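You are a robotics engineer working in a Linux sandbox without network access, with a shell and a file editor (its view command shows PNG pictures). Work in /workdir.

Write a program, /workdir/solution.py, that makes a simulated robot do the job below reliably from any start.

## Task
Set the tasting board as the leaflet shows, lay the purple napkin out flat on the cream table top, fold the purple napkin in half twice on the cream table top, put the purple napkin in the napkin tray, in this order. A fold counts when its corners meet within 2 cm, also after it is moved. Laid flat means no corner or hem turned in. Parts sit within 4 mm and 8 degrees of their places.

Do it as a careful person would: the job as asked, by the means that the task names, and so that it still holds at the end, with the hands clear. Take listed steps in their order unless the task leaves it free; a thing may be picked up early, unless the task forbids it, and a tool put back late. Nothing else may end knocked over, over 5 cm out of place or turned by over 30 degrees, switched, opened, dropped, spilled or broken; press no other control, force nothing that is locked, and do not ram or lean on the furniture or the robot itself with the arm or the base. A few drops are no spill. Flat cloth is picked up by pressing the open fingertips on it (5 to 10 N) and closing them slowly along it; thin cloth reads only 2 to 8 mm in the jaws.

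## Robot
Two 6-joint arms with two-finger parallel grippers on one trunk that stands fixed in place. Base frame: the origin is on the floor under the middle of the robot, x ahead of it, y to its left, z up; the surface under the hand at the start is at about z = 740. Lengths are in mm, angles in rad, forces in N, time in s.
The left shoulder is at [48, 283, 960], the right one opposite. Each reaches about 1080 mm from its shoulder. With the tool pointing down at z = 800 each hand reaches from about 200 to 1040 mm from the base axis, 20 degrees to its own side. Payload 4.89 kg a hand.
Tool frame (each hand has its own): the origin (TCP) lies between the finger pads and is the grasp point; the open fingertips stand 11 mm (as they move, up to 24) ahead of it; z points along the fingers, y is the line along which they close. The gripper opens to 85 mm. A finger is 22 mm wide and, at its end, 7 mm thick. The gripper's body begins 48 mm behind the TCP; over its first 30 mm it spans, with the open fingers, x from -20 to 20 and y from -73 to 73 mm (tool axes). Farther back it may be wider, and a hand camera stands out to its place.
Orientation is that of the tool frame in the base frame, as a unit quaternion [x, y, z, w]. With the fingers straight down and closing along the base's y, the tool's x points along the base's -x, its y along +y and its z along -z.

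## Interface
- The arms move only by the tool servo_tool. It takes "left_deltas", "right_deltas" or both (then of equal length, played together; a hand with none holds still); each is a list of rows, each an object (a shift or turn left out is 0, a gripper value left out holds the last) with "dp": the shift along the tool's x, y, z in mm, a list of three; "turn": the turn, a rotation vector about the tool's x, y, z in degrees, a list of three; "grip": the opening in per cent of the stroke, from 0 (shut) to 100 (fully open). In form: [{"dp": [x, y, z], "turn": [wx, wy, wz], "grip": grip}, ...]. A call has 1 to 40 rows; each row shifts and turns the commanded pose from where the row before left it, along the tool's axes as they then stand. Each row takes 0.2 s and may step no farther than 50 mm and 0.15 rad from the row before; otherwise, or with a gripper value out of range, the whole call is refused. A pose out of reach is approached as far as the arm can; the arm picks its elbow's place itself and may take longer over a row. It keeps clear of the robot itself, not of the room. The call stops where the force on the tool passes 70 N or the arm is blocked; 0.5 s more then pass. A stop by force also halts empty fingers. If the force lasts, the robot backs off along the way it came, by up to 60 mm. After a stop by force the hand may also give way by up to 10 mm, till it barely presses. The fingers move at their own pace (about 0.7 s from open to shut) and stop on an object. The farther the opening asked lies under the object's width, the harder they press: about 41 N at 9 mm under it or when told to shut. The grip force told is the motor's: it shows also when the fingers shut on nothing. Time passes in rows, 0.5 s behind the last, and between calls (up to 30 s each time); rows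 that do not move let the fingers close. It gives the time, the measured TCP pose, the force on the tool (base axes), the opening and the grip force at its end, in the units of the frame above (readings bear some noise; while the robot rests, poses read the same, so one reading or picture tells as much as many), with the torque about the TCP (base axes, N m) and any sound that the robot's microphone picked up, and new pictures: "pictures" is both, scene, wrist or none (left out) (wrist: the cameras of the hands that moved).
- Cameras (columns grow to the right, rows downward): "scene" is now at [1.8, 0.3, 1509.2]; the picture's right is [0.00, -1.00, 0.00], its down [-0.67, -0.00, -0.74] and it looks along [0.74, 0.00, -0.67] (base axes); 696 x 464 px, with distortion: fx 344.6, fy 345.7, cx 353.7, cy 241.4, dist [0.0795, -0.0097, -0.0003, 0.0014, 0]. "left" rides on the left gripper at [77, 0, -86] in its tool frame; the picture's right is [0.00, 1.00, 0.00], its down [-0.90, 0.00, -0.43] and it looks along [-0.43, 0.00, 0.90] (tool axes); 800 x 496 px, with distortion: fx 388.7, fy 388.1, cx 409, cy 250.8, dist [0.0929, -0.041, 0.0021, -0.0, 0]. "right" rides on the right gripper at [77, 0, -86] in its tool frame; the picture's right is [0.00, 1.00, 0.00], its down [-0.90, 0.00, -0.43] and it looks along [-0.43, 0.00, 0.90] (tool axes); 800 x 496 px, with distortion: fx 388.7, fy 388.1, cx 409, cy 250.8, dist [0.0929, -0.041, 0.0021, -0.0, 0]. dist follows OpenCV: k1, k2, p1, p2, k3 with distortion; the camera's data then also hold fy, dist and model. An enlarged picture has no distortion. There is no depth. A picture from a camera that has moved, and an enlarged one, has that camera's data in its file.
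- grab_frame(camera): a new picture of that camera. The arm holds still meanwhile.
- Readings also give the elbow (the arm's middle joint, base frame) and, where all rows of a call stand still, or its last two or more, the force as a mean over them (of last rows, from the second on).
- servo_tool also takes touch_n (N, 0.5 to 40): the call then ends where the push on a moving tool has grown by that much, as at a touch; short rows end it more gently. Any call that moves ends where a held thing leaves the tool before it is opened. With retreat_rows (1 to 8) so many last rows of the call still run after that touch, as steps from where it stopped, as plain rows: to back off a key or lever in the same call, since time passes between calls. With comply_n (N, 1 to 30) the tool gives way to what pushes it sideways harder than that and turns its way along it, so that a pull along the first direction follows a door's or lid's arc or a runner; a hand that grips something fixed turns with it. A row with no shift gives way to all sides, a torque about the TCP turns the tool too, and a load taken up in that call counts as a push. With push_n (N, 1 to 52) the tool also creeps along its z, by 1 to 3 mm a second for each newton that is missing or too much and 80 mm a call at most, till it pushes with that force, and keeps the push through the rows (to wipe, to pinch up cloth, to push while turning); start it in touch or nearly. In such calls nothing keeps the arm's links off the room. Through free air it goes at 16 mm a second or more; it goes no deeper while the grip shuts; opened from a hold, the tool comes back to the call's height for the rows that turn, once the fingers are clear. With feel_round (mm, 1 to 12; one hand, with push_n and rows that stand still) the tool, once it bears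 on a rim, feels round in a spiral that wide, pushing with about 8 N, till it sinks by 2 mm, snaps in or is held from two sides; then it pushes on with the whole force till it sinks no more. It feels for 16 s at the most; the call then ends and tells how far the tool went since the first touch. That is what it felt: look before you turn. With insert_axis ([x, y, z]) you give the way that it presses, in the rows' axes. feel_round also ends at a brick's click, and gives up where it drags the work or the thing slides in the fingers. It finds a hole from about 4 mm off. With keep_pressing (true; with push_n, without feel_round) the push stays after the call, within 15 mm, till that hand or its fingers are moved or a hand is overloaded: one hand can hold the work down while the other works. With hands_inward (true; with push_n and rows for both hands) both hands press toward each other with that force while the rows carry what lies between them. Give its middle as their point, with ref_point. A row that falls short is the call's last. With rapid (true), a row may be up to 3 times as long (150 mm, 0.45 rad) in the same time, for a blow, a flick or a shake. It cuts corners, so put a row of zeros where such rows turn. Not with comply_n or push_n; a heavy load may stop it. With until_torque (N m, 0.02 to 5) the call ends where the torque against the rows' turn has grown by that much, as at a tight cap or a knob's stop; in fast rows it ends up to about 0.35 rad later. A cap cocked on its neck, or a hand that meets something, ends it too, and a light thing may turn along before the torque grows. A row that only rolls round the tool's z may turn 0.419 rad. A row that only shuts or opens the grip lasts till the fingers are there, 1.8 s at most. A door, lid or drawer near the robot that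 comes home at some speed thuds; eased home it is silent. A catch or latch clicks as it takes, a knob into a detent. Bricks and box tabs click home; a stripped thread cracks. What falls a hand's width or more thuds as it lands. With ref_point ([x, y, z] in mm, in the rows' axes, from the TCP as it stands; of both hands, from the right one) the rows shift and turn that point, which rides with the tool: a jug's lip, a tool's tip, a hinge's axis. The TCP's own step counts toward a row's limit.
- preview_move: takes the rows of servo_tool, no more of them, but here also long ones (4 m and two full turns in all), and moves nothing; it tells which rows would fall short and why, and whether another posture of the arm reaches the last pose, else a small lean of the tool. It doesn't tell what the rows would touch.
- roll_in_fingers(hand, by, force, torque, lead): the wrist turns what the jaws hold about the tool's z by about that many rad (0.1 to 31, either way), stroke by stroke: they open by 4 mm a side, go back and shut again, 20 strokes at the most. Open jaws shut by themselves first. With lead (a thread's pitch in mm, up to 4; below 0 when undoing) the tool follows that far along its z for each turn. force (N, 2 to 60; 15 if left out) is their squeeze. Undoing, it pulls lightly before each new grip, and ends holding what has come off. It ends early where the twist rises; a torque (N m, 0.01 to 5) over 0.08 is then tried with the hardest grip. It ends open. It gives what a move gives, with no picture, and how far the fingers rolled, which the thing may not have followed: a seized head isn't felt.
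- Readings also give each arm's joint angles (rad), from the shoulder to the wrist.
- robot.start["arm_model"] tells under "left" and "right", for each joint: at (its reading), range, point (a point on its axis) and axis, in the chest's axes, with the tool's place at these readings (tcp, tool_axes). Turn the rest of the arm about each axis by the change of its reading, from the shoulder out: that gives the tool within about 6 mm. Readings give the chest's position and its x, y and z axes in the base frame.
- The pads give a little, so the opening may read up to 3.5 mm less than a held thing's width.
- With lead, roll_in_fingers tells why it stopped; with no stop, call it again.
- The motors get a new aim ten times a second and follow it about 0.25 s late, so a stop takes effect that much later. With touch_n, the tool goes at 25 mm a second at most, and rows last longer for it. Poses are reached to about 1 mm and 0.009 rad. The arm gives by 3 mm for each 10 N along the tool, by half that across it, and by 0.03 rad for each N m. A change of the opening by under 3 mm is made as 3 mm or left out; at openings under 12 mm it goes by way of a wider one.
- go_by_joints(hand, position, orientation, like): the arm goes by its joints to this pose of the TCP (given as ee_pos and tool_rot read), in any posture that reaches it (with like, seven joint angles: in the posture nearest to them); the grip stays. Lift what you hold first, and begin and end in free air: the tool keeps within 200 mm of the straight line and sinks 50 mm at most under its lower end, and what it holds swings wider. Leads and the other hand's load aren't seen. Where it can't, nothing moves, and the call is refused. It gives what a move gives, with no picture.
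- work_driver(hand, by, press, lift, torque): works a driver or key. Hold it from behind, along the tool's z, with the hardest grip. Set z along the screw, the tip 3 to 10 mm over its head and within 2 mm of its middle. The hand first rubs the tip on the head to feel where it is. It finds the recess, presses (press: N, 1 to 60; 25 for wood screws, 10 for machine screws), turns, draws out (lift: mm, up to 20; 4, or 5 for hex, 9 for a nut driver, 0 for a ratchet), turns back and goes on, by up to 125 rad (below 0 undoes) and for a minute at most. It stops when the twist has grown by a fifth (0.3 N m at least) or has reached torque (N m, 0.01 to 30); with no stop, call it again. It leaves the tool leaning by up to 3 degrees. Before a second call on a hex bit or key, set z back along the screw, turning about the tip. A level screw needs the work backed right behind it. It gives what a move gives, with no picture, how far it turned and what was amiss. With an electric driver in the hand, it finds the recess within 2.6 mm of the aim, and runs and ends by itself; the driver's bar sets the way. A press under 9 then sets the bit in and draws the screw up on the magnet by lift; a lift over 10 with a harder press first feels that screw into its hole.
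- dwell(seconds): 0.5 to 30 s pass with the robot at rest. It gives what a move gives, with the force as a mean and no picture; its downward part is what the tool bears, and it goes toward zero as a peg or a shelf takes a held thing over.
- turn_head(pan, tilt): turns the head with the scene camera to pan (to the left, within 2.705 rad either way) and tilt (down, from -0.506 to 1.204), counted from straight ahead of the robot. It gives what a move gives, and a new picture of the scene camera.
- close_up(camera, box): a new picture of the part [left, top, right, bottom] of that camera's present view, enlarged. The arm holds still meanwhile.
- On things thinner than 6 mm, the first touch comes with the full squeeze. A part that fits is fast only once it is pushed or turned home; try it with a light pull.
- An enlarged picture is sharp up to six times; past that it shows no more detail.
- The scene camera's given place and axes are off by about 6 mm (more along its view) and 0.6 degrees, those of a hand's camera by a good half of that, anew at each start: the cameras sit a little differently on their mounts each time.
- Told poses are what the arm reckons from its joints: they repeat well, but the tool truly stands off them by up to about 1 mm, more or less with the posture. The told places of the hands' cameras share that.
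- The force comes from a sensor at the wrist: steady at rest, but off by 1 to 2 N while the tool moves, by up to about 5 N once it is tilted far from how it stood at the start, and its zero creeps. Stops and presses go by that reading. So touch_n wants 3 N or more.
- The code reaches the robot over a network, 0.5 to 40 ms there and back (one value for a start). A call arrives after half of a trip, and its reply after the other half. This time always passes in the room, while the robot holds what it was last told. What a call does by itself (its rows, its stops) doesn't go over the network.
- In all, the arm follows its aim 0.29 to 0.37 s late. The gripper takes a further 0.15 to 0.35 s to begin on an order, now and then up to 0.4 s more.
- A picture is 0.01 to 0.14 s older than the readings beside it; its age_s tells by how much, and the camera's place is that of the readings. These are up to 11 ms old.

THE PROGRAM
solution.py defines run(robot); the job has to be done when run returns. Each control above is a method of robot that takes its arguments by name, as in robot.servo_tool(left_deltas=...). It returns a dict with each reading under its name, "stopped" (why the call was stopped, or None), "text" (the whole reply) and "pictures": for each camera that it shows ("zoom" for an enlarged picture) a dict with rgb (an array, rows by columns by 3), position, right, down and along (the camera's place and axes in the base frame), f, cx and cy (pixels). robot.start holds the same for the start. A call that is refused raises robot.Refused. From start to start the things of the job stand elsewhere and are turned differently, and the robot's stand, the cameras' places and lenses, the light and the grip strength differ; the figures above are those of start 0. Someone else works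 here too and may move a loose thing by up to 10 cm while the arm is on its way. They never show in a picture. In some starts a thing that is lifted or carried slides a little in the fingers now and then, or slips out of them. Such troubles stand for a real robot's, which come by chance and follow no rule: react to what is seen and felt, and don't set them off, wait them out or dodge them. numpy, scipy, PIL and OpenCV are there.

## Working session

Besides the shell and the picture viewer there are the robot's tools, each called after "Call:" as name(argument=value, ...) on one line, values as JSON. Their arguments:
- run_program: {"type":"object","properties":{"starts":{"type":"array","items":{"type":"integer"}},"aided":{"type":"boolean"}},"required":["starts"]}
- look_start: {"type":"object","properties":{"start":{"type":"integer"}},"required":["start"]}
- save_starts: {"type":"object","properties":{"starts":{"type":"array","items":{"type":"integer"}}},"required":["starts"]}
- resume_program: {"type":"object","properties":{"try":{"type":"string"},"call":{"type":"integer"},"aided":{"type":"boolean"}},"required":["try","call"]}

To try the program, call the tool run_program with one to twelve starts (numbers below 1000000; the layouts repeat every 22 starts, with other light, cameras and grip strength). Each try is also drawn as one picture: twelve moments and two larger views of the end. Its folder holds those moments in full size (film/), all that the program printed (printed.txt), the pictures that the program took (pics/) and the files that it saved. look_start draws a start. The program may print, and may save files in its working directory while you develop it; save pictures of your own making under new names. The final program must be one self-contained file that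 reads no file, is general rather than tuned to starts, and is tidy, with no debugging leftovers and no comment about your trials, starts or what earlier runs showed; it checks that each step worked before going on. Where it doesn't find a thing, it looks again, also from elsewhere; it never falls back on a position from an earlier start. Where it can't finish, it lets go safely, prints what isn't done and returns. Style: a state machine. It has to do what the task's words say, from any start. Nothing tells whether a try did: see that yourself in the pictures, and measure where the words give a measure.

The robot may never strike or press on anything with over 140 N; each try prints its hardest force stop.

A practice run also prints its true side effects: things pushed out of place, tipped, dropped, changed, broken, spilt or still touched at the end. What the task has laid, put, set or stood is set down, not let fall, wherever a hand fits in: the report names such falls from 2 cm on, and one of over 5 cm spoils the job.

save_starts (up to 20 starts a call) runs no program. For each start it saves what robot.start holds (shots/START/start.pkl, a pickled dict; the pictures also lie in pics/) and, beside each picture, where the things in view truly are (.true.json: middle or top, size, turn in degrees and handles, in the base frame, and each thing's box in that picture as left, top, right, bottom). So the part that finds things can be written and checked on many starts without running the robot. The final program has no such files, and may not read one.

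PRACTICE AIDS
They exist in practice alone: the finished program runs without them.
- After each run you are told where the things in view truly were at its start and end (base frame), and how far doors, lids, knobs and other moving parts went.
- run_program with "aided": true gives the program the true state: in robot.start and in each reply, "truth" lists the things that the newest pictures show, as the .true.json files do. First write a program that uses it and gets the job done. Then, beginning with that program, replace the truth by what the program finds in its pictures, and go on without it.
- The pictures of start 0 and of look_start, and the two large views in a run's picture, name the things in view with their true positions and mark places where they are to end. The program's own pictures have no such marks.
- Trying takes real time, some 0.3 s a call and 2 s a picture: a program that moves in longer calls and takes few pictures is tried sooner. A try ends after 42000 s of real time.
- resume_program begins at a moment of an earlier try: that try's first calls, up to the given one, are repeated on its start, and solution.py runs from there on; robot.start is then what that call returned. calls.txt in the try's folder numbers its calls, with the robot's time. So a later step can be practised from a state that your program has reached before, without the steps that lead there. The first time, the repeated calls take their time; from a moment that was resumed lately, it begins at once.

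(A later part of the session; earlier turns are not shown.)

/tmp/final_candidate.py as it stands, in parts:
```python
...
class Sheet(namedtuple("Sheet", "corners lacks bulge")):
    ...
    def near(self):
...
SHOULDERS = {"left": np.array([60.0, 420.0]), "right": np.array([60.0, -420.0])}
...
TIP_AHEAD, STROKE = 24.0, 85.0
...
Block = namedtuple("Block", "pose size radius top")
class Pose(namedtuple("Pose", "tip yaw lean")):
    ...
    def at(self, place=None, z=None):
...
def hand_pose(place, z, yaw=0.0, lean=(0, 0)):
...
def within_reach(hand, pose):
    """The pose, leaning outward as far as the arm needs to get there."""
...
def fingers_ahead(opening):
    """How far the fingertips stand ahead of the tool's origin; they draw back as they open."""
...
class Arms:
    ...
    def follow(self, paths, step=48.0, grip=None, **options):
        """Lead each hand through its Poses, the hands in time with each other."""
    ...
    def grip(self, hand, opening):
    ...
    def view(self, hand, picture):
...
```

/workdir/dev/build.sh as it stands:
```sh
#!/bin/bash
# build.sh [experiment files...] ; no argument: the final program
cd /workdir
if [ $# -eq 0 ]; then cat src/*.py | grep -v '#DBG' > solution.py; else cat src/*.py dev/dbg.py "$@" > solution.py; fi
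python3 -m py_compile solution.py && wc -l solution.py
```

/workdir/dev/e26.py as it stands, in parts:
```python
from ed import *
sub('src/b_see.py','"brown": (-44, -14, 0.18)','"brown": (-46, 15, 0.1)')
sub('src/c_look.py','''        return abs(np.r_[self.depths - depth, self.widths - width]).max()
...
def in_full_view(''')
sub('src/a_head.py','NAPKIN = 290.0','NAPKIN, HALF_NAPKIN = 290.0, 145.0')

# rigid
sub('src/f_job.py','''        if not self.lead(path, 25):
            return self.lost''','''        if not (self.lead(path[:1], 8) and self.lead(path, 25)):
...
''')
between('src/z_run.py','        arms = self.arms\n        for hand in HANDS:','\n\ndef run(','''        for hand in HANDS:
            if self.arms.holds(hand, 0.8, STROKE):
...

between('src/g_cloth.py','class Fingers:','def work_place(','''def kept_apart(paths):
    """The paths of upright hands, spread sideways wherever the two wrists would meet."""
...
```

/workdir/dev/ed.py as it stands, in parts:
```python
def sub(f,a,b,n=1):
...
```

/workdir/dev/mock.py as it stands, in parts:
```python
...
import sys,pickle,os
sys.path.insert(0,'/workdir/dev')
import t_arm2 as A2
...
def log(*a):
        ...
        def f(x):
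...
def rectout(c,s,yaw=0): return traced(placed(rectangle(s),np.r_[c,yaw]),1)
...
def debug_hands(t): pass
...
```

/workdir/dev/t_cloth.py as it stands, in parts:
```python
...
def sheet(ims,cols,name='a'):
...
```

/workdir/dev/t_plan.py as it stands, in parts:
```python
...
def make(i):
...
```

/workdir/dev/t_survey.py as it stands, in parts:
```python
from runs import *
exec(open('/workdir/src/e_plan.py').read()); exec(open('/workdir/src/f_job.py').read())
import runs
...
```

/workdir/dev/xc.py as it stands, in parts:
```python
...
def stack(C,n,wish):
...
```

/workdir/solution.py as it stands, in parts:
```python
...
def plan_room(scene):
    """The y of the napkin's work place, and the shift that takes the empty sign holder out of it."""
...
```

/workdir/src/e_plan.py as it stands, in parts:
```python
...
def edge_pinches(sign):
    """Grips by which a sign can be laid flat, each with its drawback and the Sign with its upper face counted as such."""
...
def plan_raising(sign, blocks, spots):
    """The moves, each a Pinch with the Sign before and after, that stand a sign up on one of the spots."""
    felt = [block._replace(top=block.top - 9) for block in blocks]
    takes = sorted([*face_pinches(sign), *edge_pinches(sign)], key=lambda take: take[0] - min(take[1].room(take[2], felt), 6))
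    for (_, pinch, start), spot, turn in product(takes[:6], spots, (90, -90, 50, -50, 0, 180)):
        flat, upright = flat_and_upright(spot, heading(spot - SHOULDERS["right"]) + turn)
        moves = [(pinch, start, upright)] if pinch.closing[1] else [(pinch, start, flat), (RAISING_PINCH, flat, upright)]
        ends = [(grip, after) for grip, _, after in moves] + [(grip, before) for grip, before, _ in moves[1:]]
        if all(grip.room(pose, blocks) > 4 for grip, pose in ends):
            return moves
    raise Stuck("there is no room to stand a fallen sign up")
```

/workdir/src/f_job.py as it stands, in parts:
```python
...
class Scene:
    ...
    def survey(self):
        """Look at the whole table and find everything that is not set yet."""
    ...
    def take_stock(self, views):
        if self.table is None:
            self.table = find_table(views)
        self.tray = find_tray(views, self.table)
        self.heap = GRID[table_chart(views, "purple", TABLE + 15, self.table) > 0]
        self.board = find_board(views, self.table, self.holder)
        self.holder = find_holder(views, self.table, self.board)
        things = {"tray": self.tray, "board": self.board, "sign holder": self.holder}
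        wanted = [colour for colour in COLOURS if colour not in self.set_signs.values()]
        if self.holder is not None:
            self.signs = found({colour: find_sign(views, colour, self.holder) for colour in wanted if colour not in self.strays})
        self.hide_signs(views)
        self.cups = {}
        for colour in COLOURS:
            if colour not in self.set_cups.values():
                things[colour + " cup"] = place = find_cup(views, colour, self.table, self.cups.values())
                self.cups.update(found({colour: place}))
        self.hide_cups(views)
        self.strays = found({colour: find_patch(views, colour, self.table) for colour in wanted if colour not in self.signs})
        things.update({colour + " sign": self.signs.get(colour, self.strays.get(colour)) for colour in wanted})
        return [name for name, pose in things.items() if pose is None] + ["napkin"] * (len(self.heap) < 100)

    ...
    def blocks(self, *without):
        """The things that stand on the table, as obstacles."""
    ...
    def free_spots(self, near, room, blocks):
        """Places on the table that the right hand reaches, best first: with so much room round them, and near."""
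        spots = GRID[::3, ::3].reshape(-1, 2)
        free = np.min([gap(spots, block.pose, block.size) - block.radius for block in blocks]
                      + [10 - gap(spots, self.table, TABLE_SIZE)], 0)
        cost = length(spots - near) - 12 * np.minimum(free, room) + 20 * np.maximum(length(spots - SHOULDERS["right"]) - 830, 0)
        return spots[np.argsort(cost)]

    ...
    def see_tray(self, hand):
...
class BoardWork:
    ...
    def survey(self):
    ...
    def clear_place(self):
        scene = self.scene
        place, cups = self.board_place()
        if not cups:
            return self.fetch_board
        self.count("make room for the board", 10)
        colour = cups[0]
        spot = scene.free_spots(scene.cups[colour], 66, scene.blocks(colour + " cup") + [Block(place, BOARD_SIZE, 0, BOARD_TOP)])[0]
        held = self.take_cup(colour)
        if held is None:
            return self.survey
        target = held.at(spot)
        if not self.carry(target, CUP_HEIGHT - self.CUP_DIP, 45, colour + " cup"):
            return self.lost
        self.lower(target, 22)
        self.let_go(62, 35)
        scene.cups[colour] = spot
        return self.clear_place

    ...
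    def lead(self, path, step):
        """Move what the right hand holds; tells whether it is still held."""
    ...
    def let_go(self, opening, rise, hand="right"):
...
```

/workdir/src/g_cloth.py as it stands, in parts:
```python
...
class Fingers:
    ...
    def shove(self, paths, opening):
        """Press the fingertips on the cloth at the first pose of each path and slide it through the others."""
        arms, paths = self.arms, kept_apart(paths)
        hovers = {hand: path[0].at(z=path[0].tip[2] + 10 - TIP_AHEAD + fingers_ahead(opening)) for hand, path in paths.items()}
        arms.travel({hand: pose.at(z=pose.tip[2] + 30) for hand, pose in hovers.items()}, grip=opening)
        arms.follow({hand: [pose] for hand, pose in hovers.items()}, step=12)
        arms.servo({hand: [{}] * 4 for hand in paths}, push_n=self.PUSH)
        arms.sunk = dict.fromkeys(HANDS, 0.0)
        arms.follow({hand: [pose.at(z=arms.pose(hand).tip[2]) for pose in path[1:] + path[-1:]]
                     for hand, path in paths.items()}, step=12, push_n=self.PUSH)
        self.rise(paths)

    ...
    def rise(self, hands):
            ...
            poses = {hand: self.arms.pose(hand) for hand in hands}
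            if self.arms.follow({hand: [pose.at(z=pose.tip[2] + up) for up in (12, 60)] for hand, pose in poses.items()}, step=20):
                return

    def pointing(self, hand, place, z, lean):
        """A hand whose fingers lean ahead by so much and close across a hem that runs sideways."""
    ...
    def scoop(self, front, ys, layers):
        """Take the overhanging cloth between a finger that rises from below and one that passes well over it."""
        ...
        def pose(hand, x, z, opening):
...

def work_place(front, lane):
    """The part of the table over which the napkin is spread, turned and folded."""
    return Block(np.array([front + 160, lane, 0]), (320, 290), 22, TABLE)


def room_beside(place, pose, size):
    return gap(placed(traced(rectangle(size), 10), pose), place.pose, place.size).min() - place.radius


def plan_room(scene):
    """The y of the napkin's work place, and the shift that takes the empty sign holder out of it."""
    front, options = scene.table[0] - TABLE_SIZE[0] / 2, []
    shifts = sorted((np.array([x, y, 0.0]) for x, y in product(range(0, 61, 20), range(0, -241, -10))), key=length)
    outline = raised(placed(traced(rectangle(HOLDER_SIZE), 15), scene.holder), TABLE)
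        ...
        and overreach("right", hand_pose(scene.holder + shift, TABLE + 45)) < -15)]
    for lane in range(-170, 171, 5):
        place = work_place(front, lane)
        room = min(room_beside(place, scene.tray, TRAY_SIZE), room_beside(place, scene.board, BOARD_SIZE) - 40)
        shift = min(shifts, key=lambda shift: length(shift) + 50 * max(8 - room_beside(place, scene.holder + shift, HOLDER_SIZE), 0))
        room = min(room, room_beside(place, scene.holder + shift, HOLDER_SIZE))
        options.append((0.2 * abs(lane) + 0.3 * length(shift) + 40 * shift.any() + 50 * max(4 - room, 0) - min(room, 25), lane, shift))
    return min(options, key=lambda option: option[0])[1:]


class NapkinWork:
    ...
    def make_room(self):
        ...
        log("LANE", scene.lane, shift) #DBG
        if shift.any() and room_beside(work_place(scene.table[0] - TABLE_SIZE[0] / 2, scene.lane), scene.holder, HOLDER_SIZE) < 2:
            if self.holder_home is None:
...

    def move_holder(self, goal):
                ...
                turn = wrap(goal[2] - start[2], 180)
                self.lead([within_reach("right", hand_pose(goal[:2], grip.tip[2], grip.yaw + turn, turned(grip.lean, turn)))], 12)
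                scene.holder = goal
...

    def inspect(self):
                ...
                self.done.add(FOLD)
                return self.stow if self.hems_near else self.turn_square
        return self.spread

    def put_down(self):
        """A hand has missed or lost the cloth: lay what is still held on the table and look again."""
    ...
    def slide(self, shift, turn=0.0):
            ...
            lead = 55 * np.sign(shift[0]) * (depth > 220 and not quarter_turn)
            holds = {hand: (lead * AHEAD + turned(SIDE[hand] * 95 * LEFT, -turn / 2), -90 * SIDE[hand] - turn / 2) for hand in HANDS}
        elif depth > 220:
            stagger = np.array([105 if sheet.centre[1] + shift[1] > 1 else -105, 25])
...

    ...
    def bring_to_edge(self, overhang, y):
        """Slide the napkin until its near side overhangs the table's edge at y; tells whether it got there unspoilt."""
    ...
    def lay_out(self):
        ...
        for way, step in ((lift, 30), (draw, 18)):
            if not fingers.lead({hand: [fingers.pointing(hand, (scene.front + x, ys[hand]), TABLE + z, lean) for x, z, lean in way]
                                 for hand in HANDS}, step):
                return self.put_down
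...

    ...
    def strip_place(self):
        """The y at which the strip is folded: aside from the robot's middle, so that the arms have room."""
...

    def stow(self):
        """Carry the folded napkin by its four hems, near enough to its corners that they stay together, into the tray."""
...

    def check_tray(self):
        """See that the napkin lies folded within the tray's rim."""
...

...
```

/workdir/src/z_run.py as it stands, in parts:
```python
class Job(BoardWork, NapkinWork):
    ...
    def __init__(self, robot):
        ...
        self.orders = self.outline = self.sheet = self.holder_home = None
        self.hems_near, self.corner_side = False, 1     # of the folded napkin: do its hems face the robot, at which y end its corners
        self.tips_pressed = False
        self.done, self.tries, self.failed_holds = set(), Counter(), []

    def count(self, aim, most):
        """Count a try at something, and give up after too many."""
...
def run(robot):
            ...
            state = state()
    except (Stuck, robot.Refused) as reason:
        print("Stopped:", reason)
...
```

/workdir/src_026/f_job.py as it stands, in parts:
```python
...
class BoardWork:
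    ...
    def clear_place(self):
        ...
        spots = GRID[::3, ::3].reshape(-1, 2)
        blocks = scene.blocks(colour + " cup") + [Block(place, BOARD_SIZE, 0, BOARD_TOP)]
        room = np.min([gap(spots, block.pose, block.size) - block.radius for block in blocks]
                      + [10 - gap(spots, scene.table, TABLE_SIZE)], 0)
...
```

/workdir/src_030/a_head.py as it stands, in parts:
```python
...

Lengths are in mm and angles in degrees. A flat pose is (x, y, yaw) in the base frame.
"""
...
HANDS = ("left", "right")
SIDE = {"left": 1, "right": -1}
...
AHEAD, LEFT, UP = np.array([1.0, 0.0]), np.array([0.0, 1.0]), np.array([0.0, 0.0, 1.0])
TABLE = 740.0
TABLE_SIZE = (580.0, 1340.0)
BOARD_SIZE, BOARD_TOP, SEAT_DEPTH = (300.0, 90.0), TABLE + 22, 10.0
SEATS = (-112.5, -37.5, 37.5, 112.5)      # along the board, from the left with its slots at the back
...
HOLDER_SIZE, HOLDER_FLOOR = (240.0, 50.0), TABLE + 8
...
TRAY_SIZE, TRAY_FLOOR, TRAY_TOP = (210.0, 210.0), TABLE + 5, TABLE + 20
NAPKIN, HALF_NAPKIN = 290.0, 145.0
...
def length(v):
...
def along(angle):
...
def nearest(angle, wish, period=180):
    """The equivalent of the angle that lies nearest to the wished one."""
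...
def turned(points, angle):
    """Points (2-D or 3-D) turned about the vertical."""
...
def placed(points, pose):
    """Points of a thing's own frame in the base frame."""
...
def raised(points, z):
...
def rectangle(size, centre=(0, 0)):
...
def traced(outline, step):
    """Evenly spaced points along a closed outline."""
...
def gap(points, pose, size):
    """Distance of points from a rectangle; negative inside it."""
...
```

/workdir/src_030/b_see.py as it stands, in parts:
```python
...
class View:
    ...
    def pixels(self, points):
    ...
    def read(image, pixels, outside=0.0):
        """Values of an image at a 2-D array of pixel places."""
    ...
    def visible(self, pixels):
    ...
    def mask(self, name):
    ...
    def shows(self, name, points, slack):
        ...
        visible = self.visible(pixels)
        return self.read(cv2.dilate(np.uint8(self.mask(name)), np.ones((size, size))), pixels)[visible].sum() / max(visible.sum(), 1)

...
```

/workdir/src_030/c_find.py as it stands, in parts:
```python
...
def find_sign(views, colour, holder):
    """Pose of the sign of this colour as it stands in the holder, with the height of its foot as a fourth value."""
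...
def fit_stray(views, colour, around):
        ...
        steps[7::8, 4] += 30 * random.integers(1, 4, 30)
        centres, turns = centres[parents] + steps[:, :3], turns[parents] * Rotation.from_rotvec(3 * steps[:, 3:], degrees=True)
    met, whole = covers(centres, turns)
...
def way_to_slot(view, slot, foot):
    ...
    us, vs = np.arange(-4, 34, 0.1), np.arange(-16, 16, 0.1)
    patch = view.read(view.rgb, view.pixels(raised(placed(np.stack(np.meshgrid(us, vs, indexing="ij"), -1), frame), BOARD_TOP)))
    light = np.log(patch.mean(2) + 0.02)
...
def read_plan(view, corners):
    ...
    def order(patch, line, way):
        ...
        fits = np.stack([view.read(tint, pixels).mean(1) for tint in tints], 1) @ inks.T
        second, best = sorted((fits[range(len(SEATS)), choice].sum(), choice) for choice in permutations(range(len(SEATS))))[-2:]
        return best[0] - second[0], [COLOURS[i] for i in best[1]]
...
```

```bash
cd /workdir; cp -r src src_032; cat > /tmp/e4.py <<'E'
import sys; sys.path.insert(0,'/workdir/dev')
from ed import sub
sub('src/a_head.py','''Lengths are in mm and angles in degrees.''','''The job is a state machine: each state is a method of Job that acts, checks the outcome and returns the next state.

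  board:   survey, read_leaflet, clear_place, fetch_board, look_at_sign, set_sign, set_cup, check_board
  napkin:  make_room, inspect, spread, lay_out, press_tips, fold_once, turn_strip, fold_again, turn_square,
           pick_square, carry_to_tray, lay_in_tray, check_tray, tidy_up

After a mishap the board's states go back to survey and the napkin's to inspect, which look at things afresh.
Lengths are in mm and angles in degrees.''')
sub('src/b_see.py','''        return self.read(cv2.dilate(np.uint8(self.mask(name)), np.ones((size, size))), pixels)[visible].sum() / max(visible.sum(), 1)''',
'''        near = self.read(cv2.dilate(np.uint8(self.mask(name)), np.ones((size, size))), pixels)
        return near[visible].sum() / max(visible.sum(), 1)''')
sub('src/c_find.py','''        centres, turns = centres[parents] + steps[:, :3], turns[parents] * Rotation.from_rotvec(3 * steps[:, 3:], degrees=True)''',
'''        centres = centres[parents] + steps[:, :3]
        turns = turns[parents] * Rotation.from_rotvec(3 * steps[:, 3:], degrees=True)''')
sub('src/c_find.py','''    patch = view.read(view.rgb, view.pixels(raised(placed(np.stack(np.meshgrid(us, vs, indexing="ij"), -1), frame), BOARD_TOP)))''',
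'''    places = placed(np.stack(np.meshgrid(us, vs, indexing="ij"), -1), frame)
    patch = view.read(view.rgb, view.pixels(raised(places, BOARD_TOP)))''')
sub('src/c_find.py','''        second, best = sorted((fits[range(len(SEATS)), choice].sum(), choice) for choice in permutations(range(len(SEATS))))[-2:]''',
'''        seats = range(len(SEATS))
        second, best = sorted((fits[seats, choice].sum(), choice) for choice in permutations(seats))[-2:]''')
sub('src/e_plan.py','''edge_pinches(sign)], key=lambda take''','''edge_pinches(sign)],
                   key=lambda take''')
sub('src/f_job.py','''find_sign(views, colour, self.holder) for colour in wanted if colour not in self.strays})''','''find_sign(views, colour, self.holder)
                                for colour in wanted if colour not in self.strays})''')
sub('src/f_job.py','''        cost = length(spots - near) - 12 * np.minimum(free, room) + 20 * np.maximum(length(spots - SHOULDERS["right"]) - 830, 0)
        return spots[np.argsort(cost)]''','''        too_far = np.maximum(length(spots - SHOULDERS["right"]) - 830, 0)
        return spots[np.argsort(length(spots - near) - 12 * np.minimum(free, room) + 20 * too_far)]''')
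sub('src/f_job.py','''        spot = scene.free_spots(scene.cups[colour], 66, scene.blocks(colour + " cup") + [Block(place, BOARD_SIZE, 0, BOARD_TOP)])[0]''',
'''        blocks = scene.blocks(colour + " cup") + [Block(place, BOARD_SIZE, 0, BOARD_TOP)]
        spot = scene.free_spots(scene.cups[colour], 66, blocks)[0]''')
g='src/g_cloth.py'
sub(g,'''        hovers = {hand: path[0].at(z=path[0].tip[2] + 10 - TIP_AHEAD + fingers_ahead(opening)) for hand, path in paths.items()}''',
'''        hover = 10 - TIP_AHEAD + fingers_ahead(opening)
        hovers = {hand: path[0].at(z=path[0].tip[2] + hover) for hand, path in paths.items()}''')
sub(g,'''            if self.arms.follow({hand: [pose.at(z=pose.tip[2] + up) for up in (12, 60)] for hand, pose in poses.items()}, step=20):''',
'''            paths = {hand: [pose.at(z=pose.tip[2] + up) for up in (12, 60)] for hand, pose in poses.items()}
            if self.arms.follow(paths, step=20):''')
sub(g,'''def work_place(front, lane):
    """The part of the table over which the napkin is spread, turned and folded."""
    return Block(np.array([front + 160, lane, 0]), (320, 290), 22, TABLE)


def room_beside(place, pose, size):
    return gap(placed(traced(rectangle(size), 10), pose), place.pose, place.size).min() - place.radius
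''','''def room_beside(table, lane, pose, size):
    """The distance of a thing from the part of the table where the napkin is spread, turned and folded."""
    middle = np.array([table[0] - TABLE_SIZE[0] / 2 + 160, lane, 0])
    return gap(placed(traced(rectangle(size), 10), pose), middle, (320, NAPKIN)).min() - 22
''')
sub(g,'''    front, options = scene.table[0] - TABLE_SIZE[0] / 2, []
    shifts = sorted''','''    shifts = sorted''')
sub(g,'''    for lane in range(-170, 171, 5):
        place = work_place(front, lane)
        room = min(room_beside(place, scene.tray, TRAY_SIZE), room_beside(place, scene.board, BOARD_SIZE) - 40)
        shift = min(shifts, key=lambda shift: length(shift) + 50 * max(8 - room_beside(place, scene.holder + shift, HOLDER_SIZE), 0))
        room = min(room, room_beside(place, scene.holder + shift, HOLDER_SIZE))
        options.append((0.2 * abs(lane) + 0.3 * length(shift) + 40 * shift.any() + 50 * max(4 - room, 0) - min(room, 25), lane, shift))
''','''    options = []
    for lane in range(-170, 171, 5):
        rooms = np.array([room_beside(scene.table, lane, scene.holder + shift, HOLDER_SIZE) for shift in shifts])
        best = np.argmin(length(np.array(shifts)) + 50 * np.maximum(8 - rooms, 0))
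        room = min(rooms[best], room_beside(scene.table, lane, scene.tray, TRAY_SIZE),
                   room_beside(scene.table, lane, scene.board, BOARD_SIZE) - 40)
        effort = 0.2 * abs(lane) + 0.3 * length(shifts[best]) + 40 * shifts[best].any()
        options.append((effort + 50 * max(4 - room, 0) - min(room, 25), lane, shifts[best]))
''')
sub(g,'''room_beside(work_place(scene.table[0] - TABLE_SIZE[0] / 2, scene.lane), scene.holder, HOLDER_SIZE)''','''room_beside(scene.table, scene.lane, scene.holder, HOLDER_SIZE)''')
sub(g,'''                self.lead([within_reach("right", hand_pose(goal[:2], grip.tip[2], grip.yaw + turn, turned(grip.lean, turn)))], 12)''',
'''                end = hand_pose(goal[:2], grip.tip[2], grip.yaw + turn, turned(grip.lean, turn))
                self.lead([within_reach("right", end)], 12)''')
sub(g,'''-90 * SIDE[hand] - turn / 2) for hand in HANDS}''','''-90 * SIDE[hand] - turn / 2)
                     for hand in HANDS}''')
sub(g,'''            if not fingers.lead({hand: [fingers.pointing(hand, (scene.front + x, ys[hand]), TABLE + z, lean) for x, z, lean in way]
                                 for hand in HANDS}, step):''','''            paths = {hand: [fingers.pointing(hand, (scene.front + x, ys[hand]), TABLE + z, lean) for x, z, lean in way]
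                     for hand in HANDS}
            if not fingers.lead(paths, step):''')
s=open(g).read()
a=s.index('    def stow(self):'); b=s.index('    def check_tray(self):')
s=s[:a]+'''    GRIP_ASIDE = 22.0                     # so far toward its corners is the folded napkin held, which keeps them together

    def pick_square(self):
        """Lift the folded napkin by its four hems."""
        self.count("put the napkin in the tray", 5)
        fingers = self.fingers
        if not self.bring_to_edge(24, self.strip_place()):
            return self.inspect
        y = self.sheet.near[:, 1].mean() + self.GRIP_ASIDE * self.corner_side
        if not fingers.scoop(self.scene.front, {"left": y}, 4):
            return self.put_down
        self.hems_near = False
        debug_hands("scooped") #DBG
        start = self.arms.pose("left").tip[:2]
        lift = [fingers.pointing("left", start + x * AHEAD, TABLE + z, lean)
                for x, z, lean in ((25, 50, 55), (90, 160, 20), (100, 200, 10))]
        return self.carry_to_tray if fingers.lead({"left": lift}, 18) else self.put_down

    def over_tray(self, ahead, z, lean, aside=0.0):
        """A pose of the hand that holds the napkin; ahead counts from the tray's middle toward its near side."""
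        way = nearest(self.scene.tray[2], 180, 90)
        place = self.scene.tray[:2] + turned((ahead, aside - self.GRIP_ASIDE * self.corner_side), way)
        return hand_pose(place, TRAY_FLOOR + z, way - 270, -lean * along(way))

    def carry_to_tray(self):
        """Bring the napkin over the tray, and see where that now is."""
        for ahead, aside in ((0, 0), (60, 90), (60, -90)):
            if not self.fingers.lead({"left": [self.over_tray(ahead, 230, 10, aside)]}, 18):
                return self.put_down
            if self.scene.see_tray("left"):
                log("TRAY", self.scene.tray) #DBG
                return self.lay_in_tray
        self.put_down()
        self.scene.survey()
        return self.inspect

    def lay_in_tray(self):
        """Let the hanging side touch down at the back of the tray, and lay the rest down toward its front."""
        way = ((-112, 175, 10), (-100, 132, 12), (-45, 88, 20), (5, 48, 27), (33, 22, 30), (42, 9, 30))
        if not self.fingers.lead({"left": [self.over_tray(*step) for step in way]}, 14):
            return self.put_down
        debug_hands("in tray") #DBG
        self.fingers.let_go(["left"], along(nearest(self.scene.tray[2], 180, 90)), 8)
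        return self.check_tray

'''+s[b:]
s=s.replace('return self.stow if','return self.pick_square if')
open(g,'w').write(s)
sub('src/z_run.py','''        self.hems_near, self.corner_side = False, 1     # of the folded napkin: do its hems face the robot, at which y end its corners
''','''        self.hems_near = False                    # whether the hems of the folded napkin face the robot
        self.corner_side = 1                      # the side of the folded napkin at which its corners lie
''')
sub('src/z_run.py','except (Stuck, robot.Refused) as reason','except (Stuck, robot.Refused, ValueError, IndexError, cv2.error) as reason')
E
python3 /tmp/e4.py; grep -n "stow\|work_place" src/*.py dev/mock.py dev/t_room.py| cut -c1-140; cat dev/mock.py | cut -c1-260
```

```text
src/a_head.py:1:"""Set the tasting board, then spread, fold and stow the purple napkin.
src/g_cloth.py:144:    """The states that spread, fold and stow the napkin. Each returns the next state."""
"""dry run: kinematic robot, synthetic sights; python3 mock.py tail lane [ik]"""
import sys,pickle,os
sys.path.insert(0,'/workdir/dev')
import t_arm2 as A2
os.chdir('/tmp'); exec(open('/workdir/solution.py').read())
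from runs import load,pic
import layouts
LANE=int(sys.argv[2]) if sys.argv[2:] else 0; IK=len(sys.argv)>3
STATE=['']; WORST={}
_log=log
def log(*a):
    if a[0]=='STATE': STATE[0]=a[1]
    _log(*a)
Q={h:np.array(A2.M[h]['at'],float) for h in HANDS}; G={}
def check(L,hands):
    w=WORST.setdefault(STATE[0],dict(wrist=999,elbow=999,limit=999,cost=0))
    for h in hands:
        R=Rotation.from_quat(L[h+'_tool_rot'])
        def f(x):
            P,r=A2.fk(h,np.insert(x,2,0)); return np.r_[P[-1]-L[h+'_ee_pos'],200*(r*R.inv()).as_rotvec()]
        r=A2.least_squares(f,np.delete(Q[h],2),max_nfev=8); Q[h]=np.insert(r.x,2,0); G[h]=A2.segs(h,A2.fk(h,Q[h])[0])
        rg=np.array(A2.M[h]['range']); m=np.degrees(np.minimum(Q[h]-rg[:,0],rg[:,1]-Q[h])); m[2]=999
        if m.min()<w['limit']: w['limit']=round(m.min()); w['joint']=(h,int(m.argmin()))
        w['cost']=max(w['cost'],round(r.cost))
    if len(G)==2:
        for ka,a in G['left'].items():
            for kb,b in G['right'].items():
                k='elbow' if ka in('upper','elbowcap') or kb in('upper','elbowcap') else 'wrist'; w[k]=min(w[k],round(A2.dist(a,b)))
class Robot:
    class Refused(Exception): pass
    def __init__(s):
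        s.start=pickle.load(open('/workdir/shots/17/start.pkl','rb')); s.L=dict(s.start); s.t=0; s.worst=-99
    def servo_tool(s,**k):
        L=s.L=dict(s.L,stopped=None,text='',pictures={}); hs=[h for h in HANDS if h+'_deltas' in k]
        for i in range(len(k[hs[0]+'_deltas'])):
            for h in hs:
                r=k[h+'_deltas'][i]
                R=Rotation.from_quat(L[h+'_tool_rot']); dp=np.array(r.get('dp',[0,0,0.])); tn=np.radians(r.get('turn',[0,0,0.]))
                assert length(dp)<=50 and length(tn)<=.15,(dp,tn)
                L[h+'_ee_pos']=np.array(L[h+'_ee_pos'])+R.apply(dp); L[h+'_tool_rot']=(R*Rotation.from_rotvec(tn)).as_quat()
                if 'grip' in r:
                    assert 0<=r['grip']<=100; L[h+'_grip_width']=max(r['grip']*.85,HOLD[0]); L[h+'_grasp_force']=30*(r['grip']*.85<HOLD[0])
                    if abs(r['grip']*.85-41.5)<.1: L[h+'_grip_width']=47; L[h+'_grasp_force']=20
                assert 1<=len(k[h+'_deltas'])<=40
            if IK: check(L,hs if len(G)==2 else HANDS)
        s.t+=.5+.2*max(len(k.get(h+'_deltas',[])) for h in HANDS); L['time_s']=s.t
        if 'pictures' in k: L['pictures']=s.start['pictures']
        return L
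    def grab_frame(s,camera): return dict(s.L,pictures=s.start['pictures'])
HOLD=[5]
T=layouts.truth(4); P=lambda n:[np.r_[t['centre'][:2],t['yaw']].astype(float) for t in T if t['name']==n and 'centre' in t]
def rectout(c,s,yaw=0): return traced(placed(rectangle(s),np.r_[c,yaw]),1)
def sights(job):
    s=job.scene; l=lambda:s.lane; y=job.strip_place
    o=traced(np.array([[830,l()+60],[680,l()+110],[640,l()],[690,l()-90],[820,l()-50.]]),1); yield o
    yield traced(np.array([[780,l()+60],[597,l()+143],[597,l()-143],[780,l()-50.]]),1)
    yield rectout((730,l()),(290,240)); yield rectout((730,l()),(290,240)); yield rectout((730,l()),(240,290))
    yield rectout((700,l()),(290,290)); yield rectout((730,l()),(290,290),2); yield rectout((697,l()),(286,290))
    yield rectout((765,l()),(145,290)); yield rectout((733,y()),(290,145),3); yield rectout((695,y()),(290,145)); yield rectout((765,y()),(145,145)); yield rectout((715,y()),(145,145)); yield rectout((618,y()),(145,145))
    yield rectout(s.tray[:2]+[30,0],(145,145),s.tray[2]); yield rectout(s.tray[:2],(145,145),s.tray[2])
def debug_start(job,state):
    s=job.scene; s.table=np.array([860,-100,0.]); s.tray=P('napkin tray')[0]; s.holder=P('sign holder')[0]; s.board=np.array([642,-600,-90.]); s.heap=rectout((780,-30),(150,150))
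    s.cups={c:np.array([700.+60*i,-330]) for i,c in enumerate(COLOURS)}; s.signs={c:np.r_[placed((60*i-90,0),s.holder),s.holder[2],748] for i,c in enumerate(COLOURS)}
    job.orders=[COLOURS,COLOURS]; g=sights(job)
    for n in 'see_board see_sign see_cup see_tray survey'.split(): setattr(s,n,lambda *a:True)
    s.missing_parts=lambda:([],[]); globals()['way_to_slot']=lambda *a:np.array([8.,8])
    def sh(h): HOLD[0]=16; return True
    def sf(): s.front=570.; HOLD[0]=2; s.lane=LANE
    d=iter([20,15,0,0,0,0,0,0]); s.see_drag=lambda *a:next(d)
    s.see_holder=sh; s.see_front=sf; s.see_napkin=lambda *a:(job.arms.park('right'),job.arms.travel({'left':hand_pose((655,s.lane),1100)},940,grip=85),next(g))[2]
    return job.make_room if IK else job.next_on_board
def debug_hands(t): pass
r=Robot(); run(r); print(r.t); LOG.close(); os.system("grep -v '^ #' /tmp/log.txt | cut -c1-150 | uniq | tail -%s"%(sys.argv[1] if sys.argv[1:] else 50))
for k,v in WORST.items(): print(LANE,k,v)
```

```bash
cd /workdir; dev/build.sh dev/x0.py; cd dev; python3 mock.py 70 60 2>&1 | grep -E "STATE|done|Error|Stop" | tr '\n' ' '
```

```text
2284 solution.py
STATE spread STATE straighten_hem STATE inspect STATE spread STATE turn_sheet STATE inspect STATE spread STATE lay_out STATE inspect STATE draw_back STATE inspect STATE press_tips STATE inspect STATE draw_back STATE inspect STATE spread STATE lay_out STATE inspect STATE spread STATE straighten_hem STATE inspect STATE draw_back STATE inspect STATE spread STATE straighten_hem STATE inspect STATE spread STATE straighten_hem STATE inspect STATE draw_back STATE inspect STATE spread STATE straighten_hem STATE inspect STATE spread STATE straighten_hem STATE inspect StopIteration StopIteration 
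```

```bash
cd /workdir/dev; python3 - <<'E'
s=open('mock.py').read()
s=s.replace("yield rectout((730,l()),(290,290),2); ","yield rectout((730,l()),(290,290),2); yield rectout((730,l()),(290,290),2); ")
open('mock.py','w').write(s)
E
python3 mock.py 70 60 2>&1 | grep -E "STATE|done|Error|Stop" | tr '\n' ' '; echo; cd ..; python3 - <<'E'
# plan_room old vs new on all layouts
import os,sys,pickle
sys.path.insert(0,'/workdir/dev')
def load(d):
    g={'log':lambda *a:None}; exec(''.join(open(f'/workdir/{d}/'+f).read() for f in sorted(os.listdir('/workdir/'+d)) if f.endswith('.py')),g); return g
exec(open('/workdir/dev/t_plan.py').read().split("if __name__")[0])
old=load('src_032')
for i in range(0,20,2):
    job=make(i); s=job.scene; s.cups={}; s.signs={}; s.board=np.array([642,s.table[1]-500,-90.])
    print(i,plan_room(s),old['plan_room'](s))
E
dev/build.sh; awk 'length>125' solution.py; grep -c DBG solution.py; tail -45 solution.py
```

```text
STATE next_on_board STATE set_cup STATE next_on_board STATE set_cup STATE next_on_board STATE check_board STATE make_room STATE make_room STATE inspect STATE spread STATE straighten_hem STATE inspect STATE spread STATE lay_out STATE inspect STATE spread STATE straighten_hem STATE inspect STATE spread STATE turn_sheet STATE inspect STATE spread STATE lay_out STATE inspect STATE draw_back STATE inspect STATE press_tips STATE inspect STATE fold_once STATE inspect STATE fold_again STATE inspect STATE turn_square STATE inspect STATE pick_square STATE carry_to_tray STATE lay_in_tray STATE check_tray STATE tidy_up All done. 
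0 (5, array([0., 0., 0.])) (5, array([0., 0., 0.]))
2 (115, array([0., 0., 0.])) (115, array([0., 0., 0.]))
4 (-70, array([ 60., -10.,   0.])) (-70, array([ 60., -10.,   0.]))
6 (-20, array([  0., -60.,   0.])) (-20, array([  0., -60.,   0.]))
8 (15, array([0., 0., 0.])) (15, array([0., 0., 0.]))
10 (135, array([  0., -70.,   0.])) (135, array([  0., -70.,   0.]))
12 (-30, array([0., 0., 0.])) (-30, array([0., 0., 0.]))
14 (-5, array([0., 0., 0.])) (-5, array([0., 0., 0.]))
16 (25, array([0., 0., 0.])) (25, array([0., 0., 0.]))
18 (-65, array([  0., -80.,   0.])) (-65, array([  0., -80.,   0.]))
2188 solution.py
0
    def tidy_up(self):
        if self.holder_home is not None and length(self.scene.holder[:2] - self.holder_home[:2]) > 15:
            self.count("put the sign holder back", 4)
            self.move_holder(self.holder_home)
            return self.tidy_up
        return None


class Job(BoardWork, NapkinWork):
    """The state machine's memory."""

    def __init__(self, robot):
        self.arms = Arms(robot)
        self.scene, self.fingers = Scene(self.arms), Fingers(self.arms)
        self.orders = self.outline = self.sheet = self.holder_home = None
        self.hems_near = False                    # whether the hems of the folded napkin face the robot
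        self.corner_side = 1                      # the side of the folded napkin at which its corners lie
        self.tips_pressed = False
        self.done, self.tries, self.failed_holds = set(), Counter(), []

    def count(self, aim, most):
        """Count a try at something, and give up after too many."""
        self.tries[aim] += 1
        if self.tries[aim] > most:
            raise Stuck("could not " + aim)

    def withdraw(self):
        """Set down whatever is held, and take the hands out of the way."""
        for hand in HANDS:
            if self.arms.holds(hand, EMPTY, STROKE):
                self.set_down(hand)
        self.arms.park(*HANDS)


def run(robot):
    job = Job(robot)
    state = job.survey
    try:
        while state:
            state = state()
    except (Stuck, robot.Refused, ValueError, IndexError, cv2.error) as reason:
        print("Stopped:", reason)
    job.withdraw()
    undone = [step for step in STEPS if step not in job.done]
    print("Not done: " + "; ".join(undone) if undone else "All done.")
```

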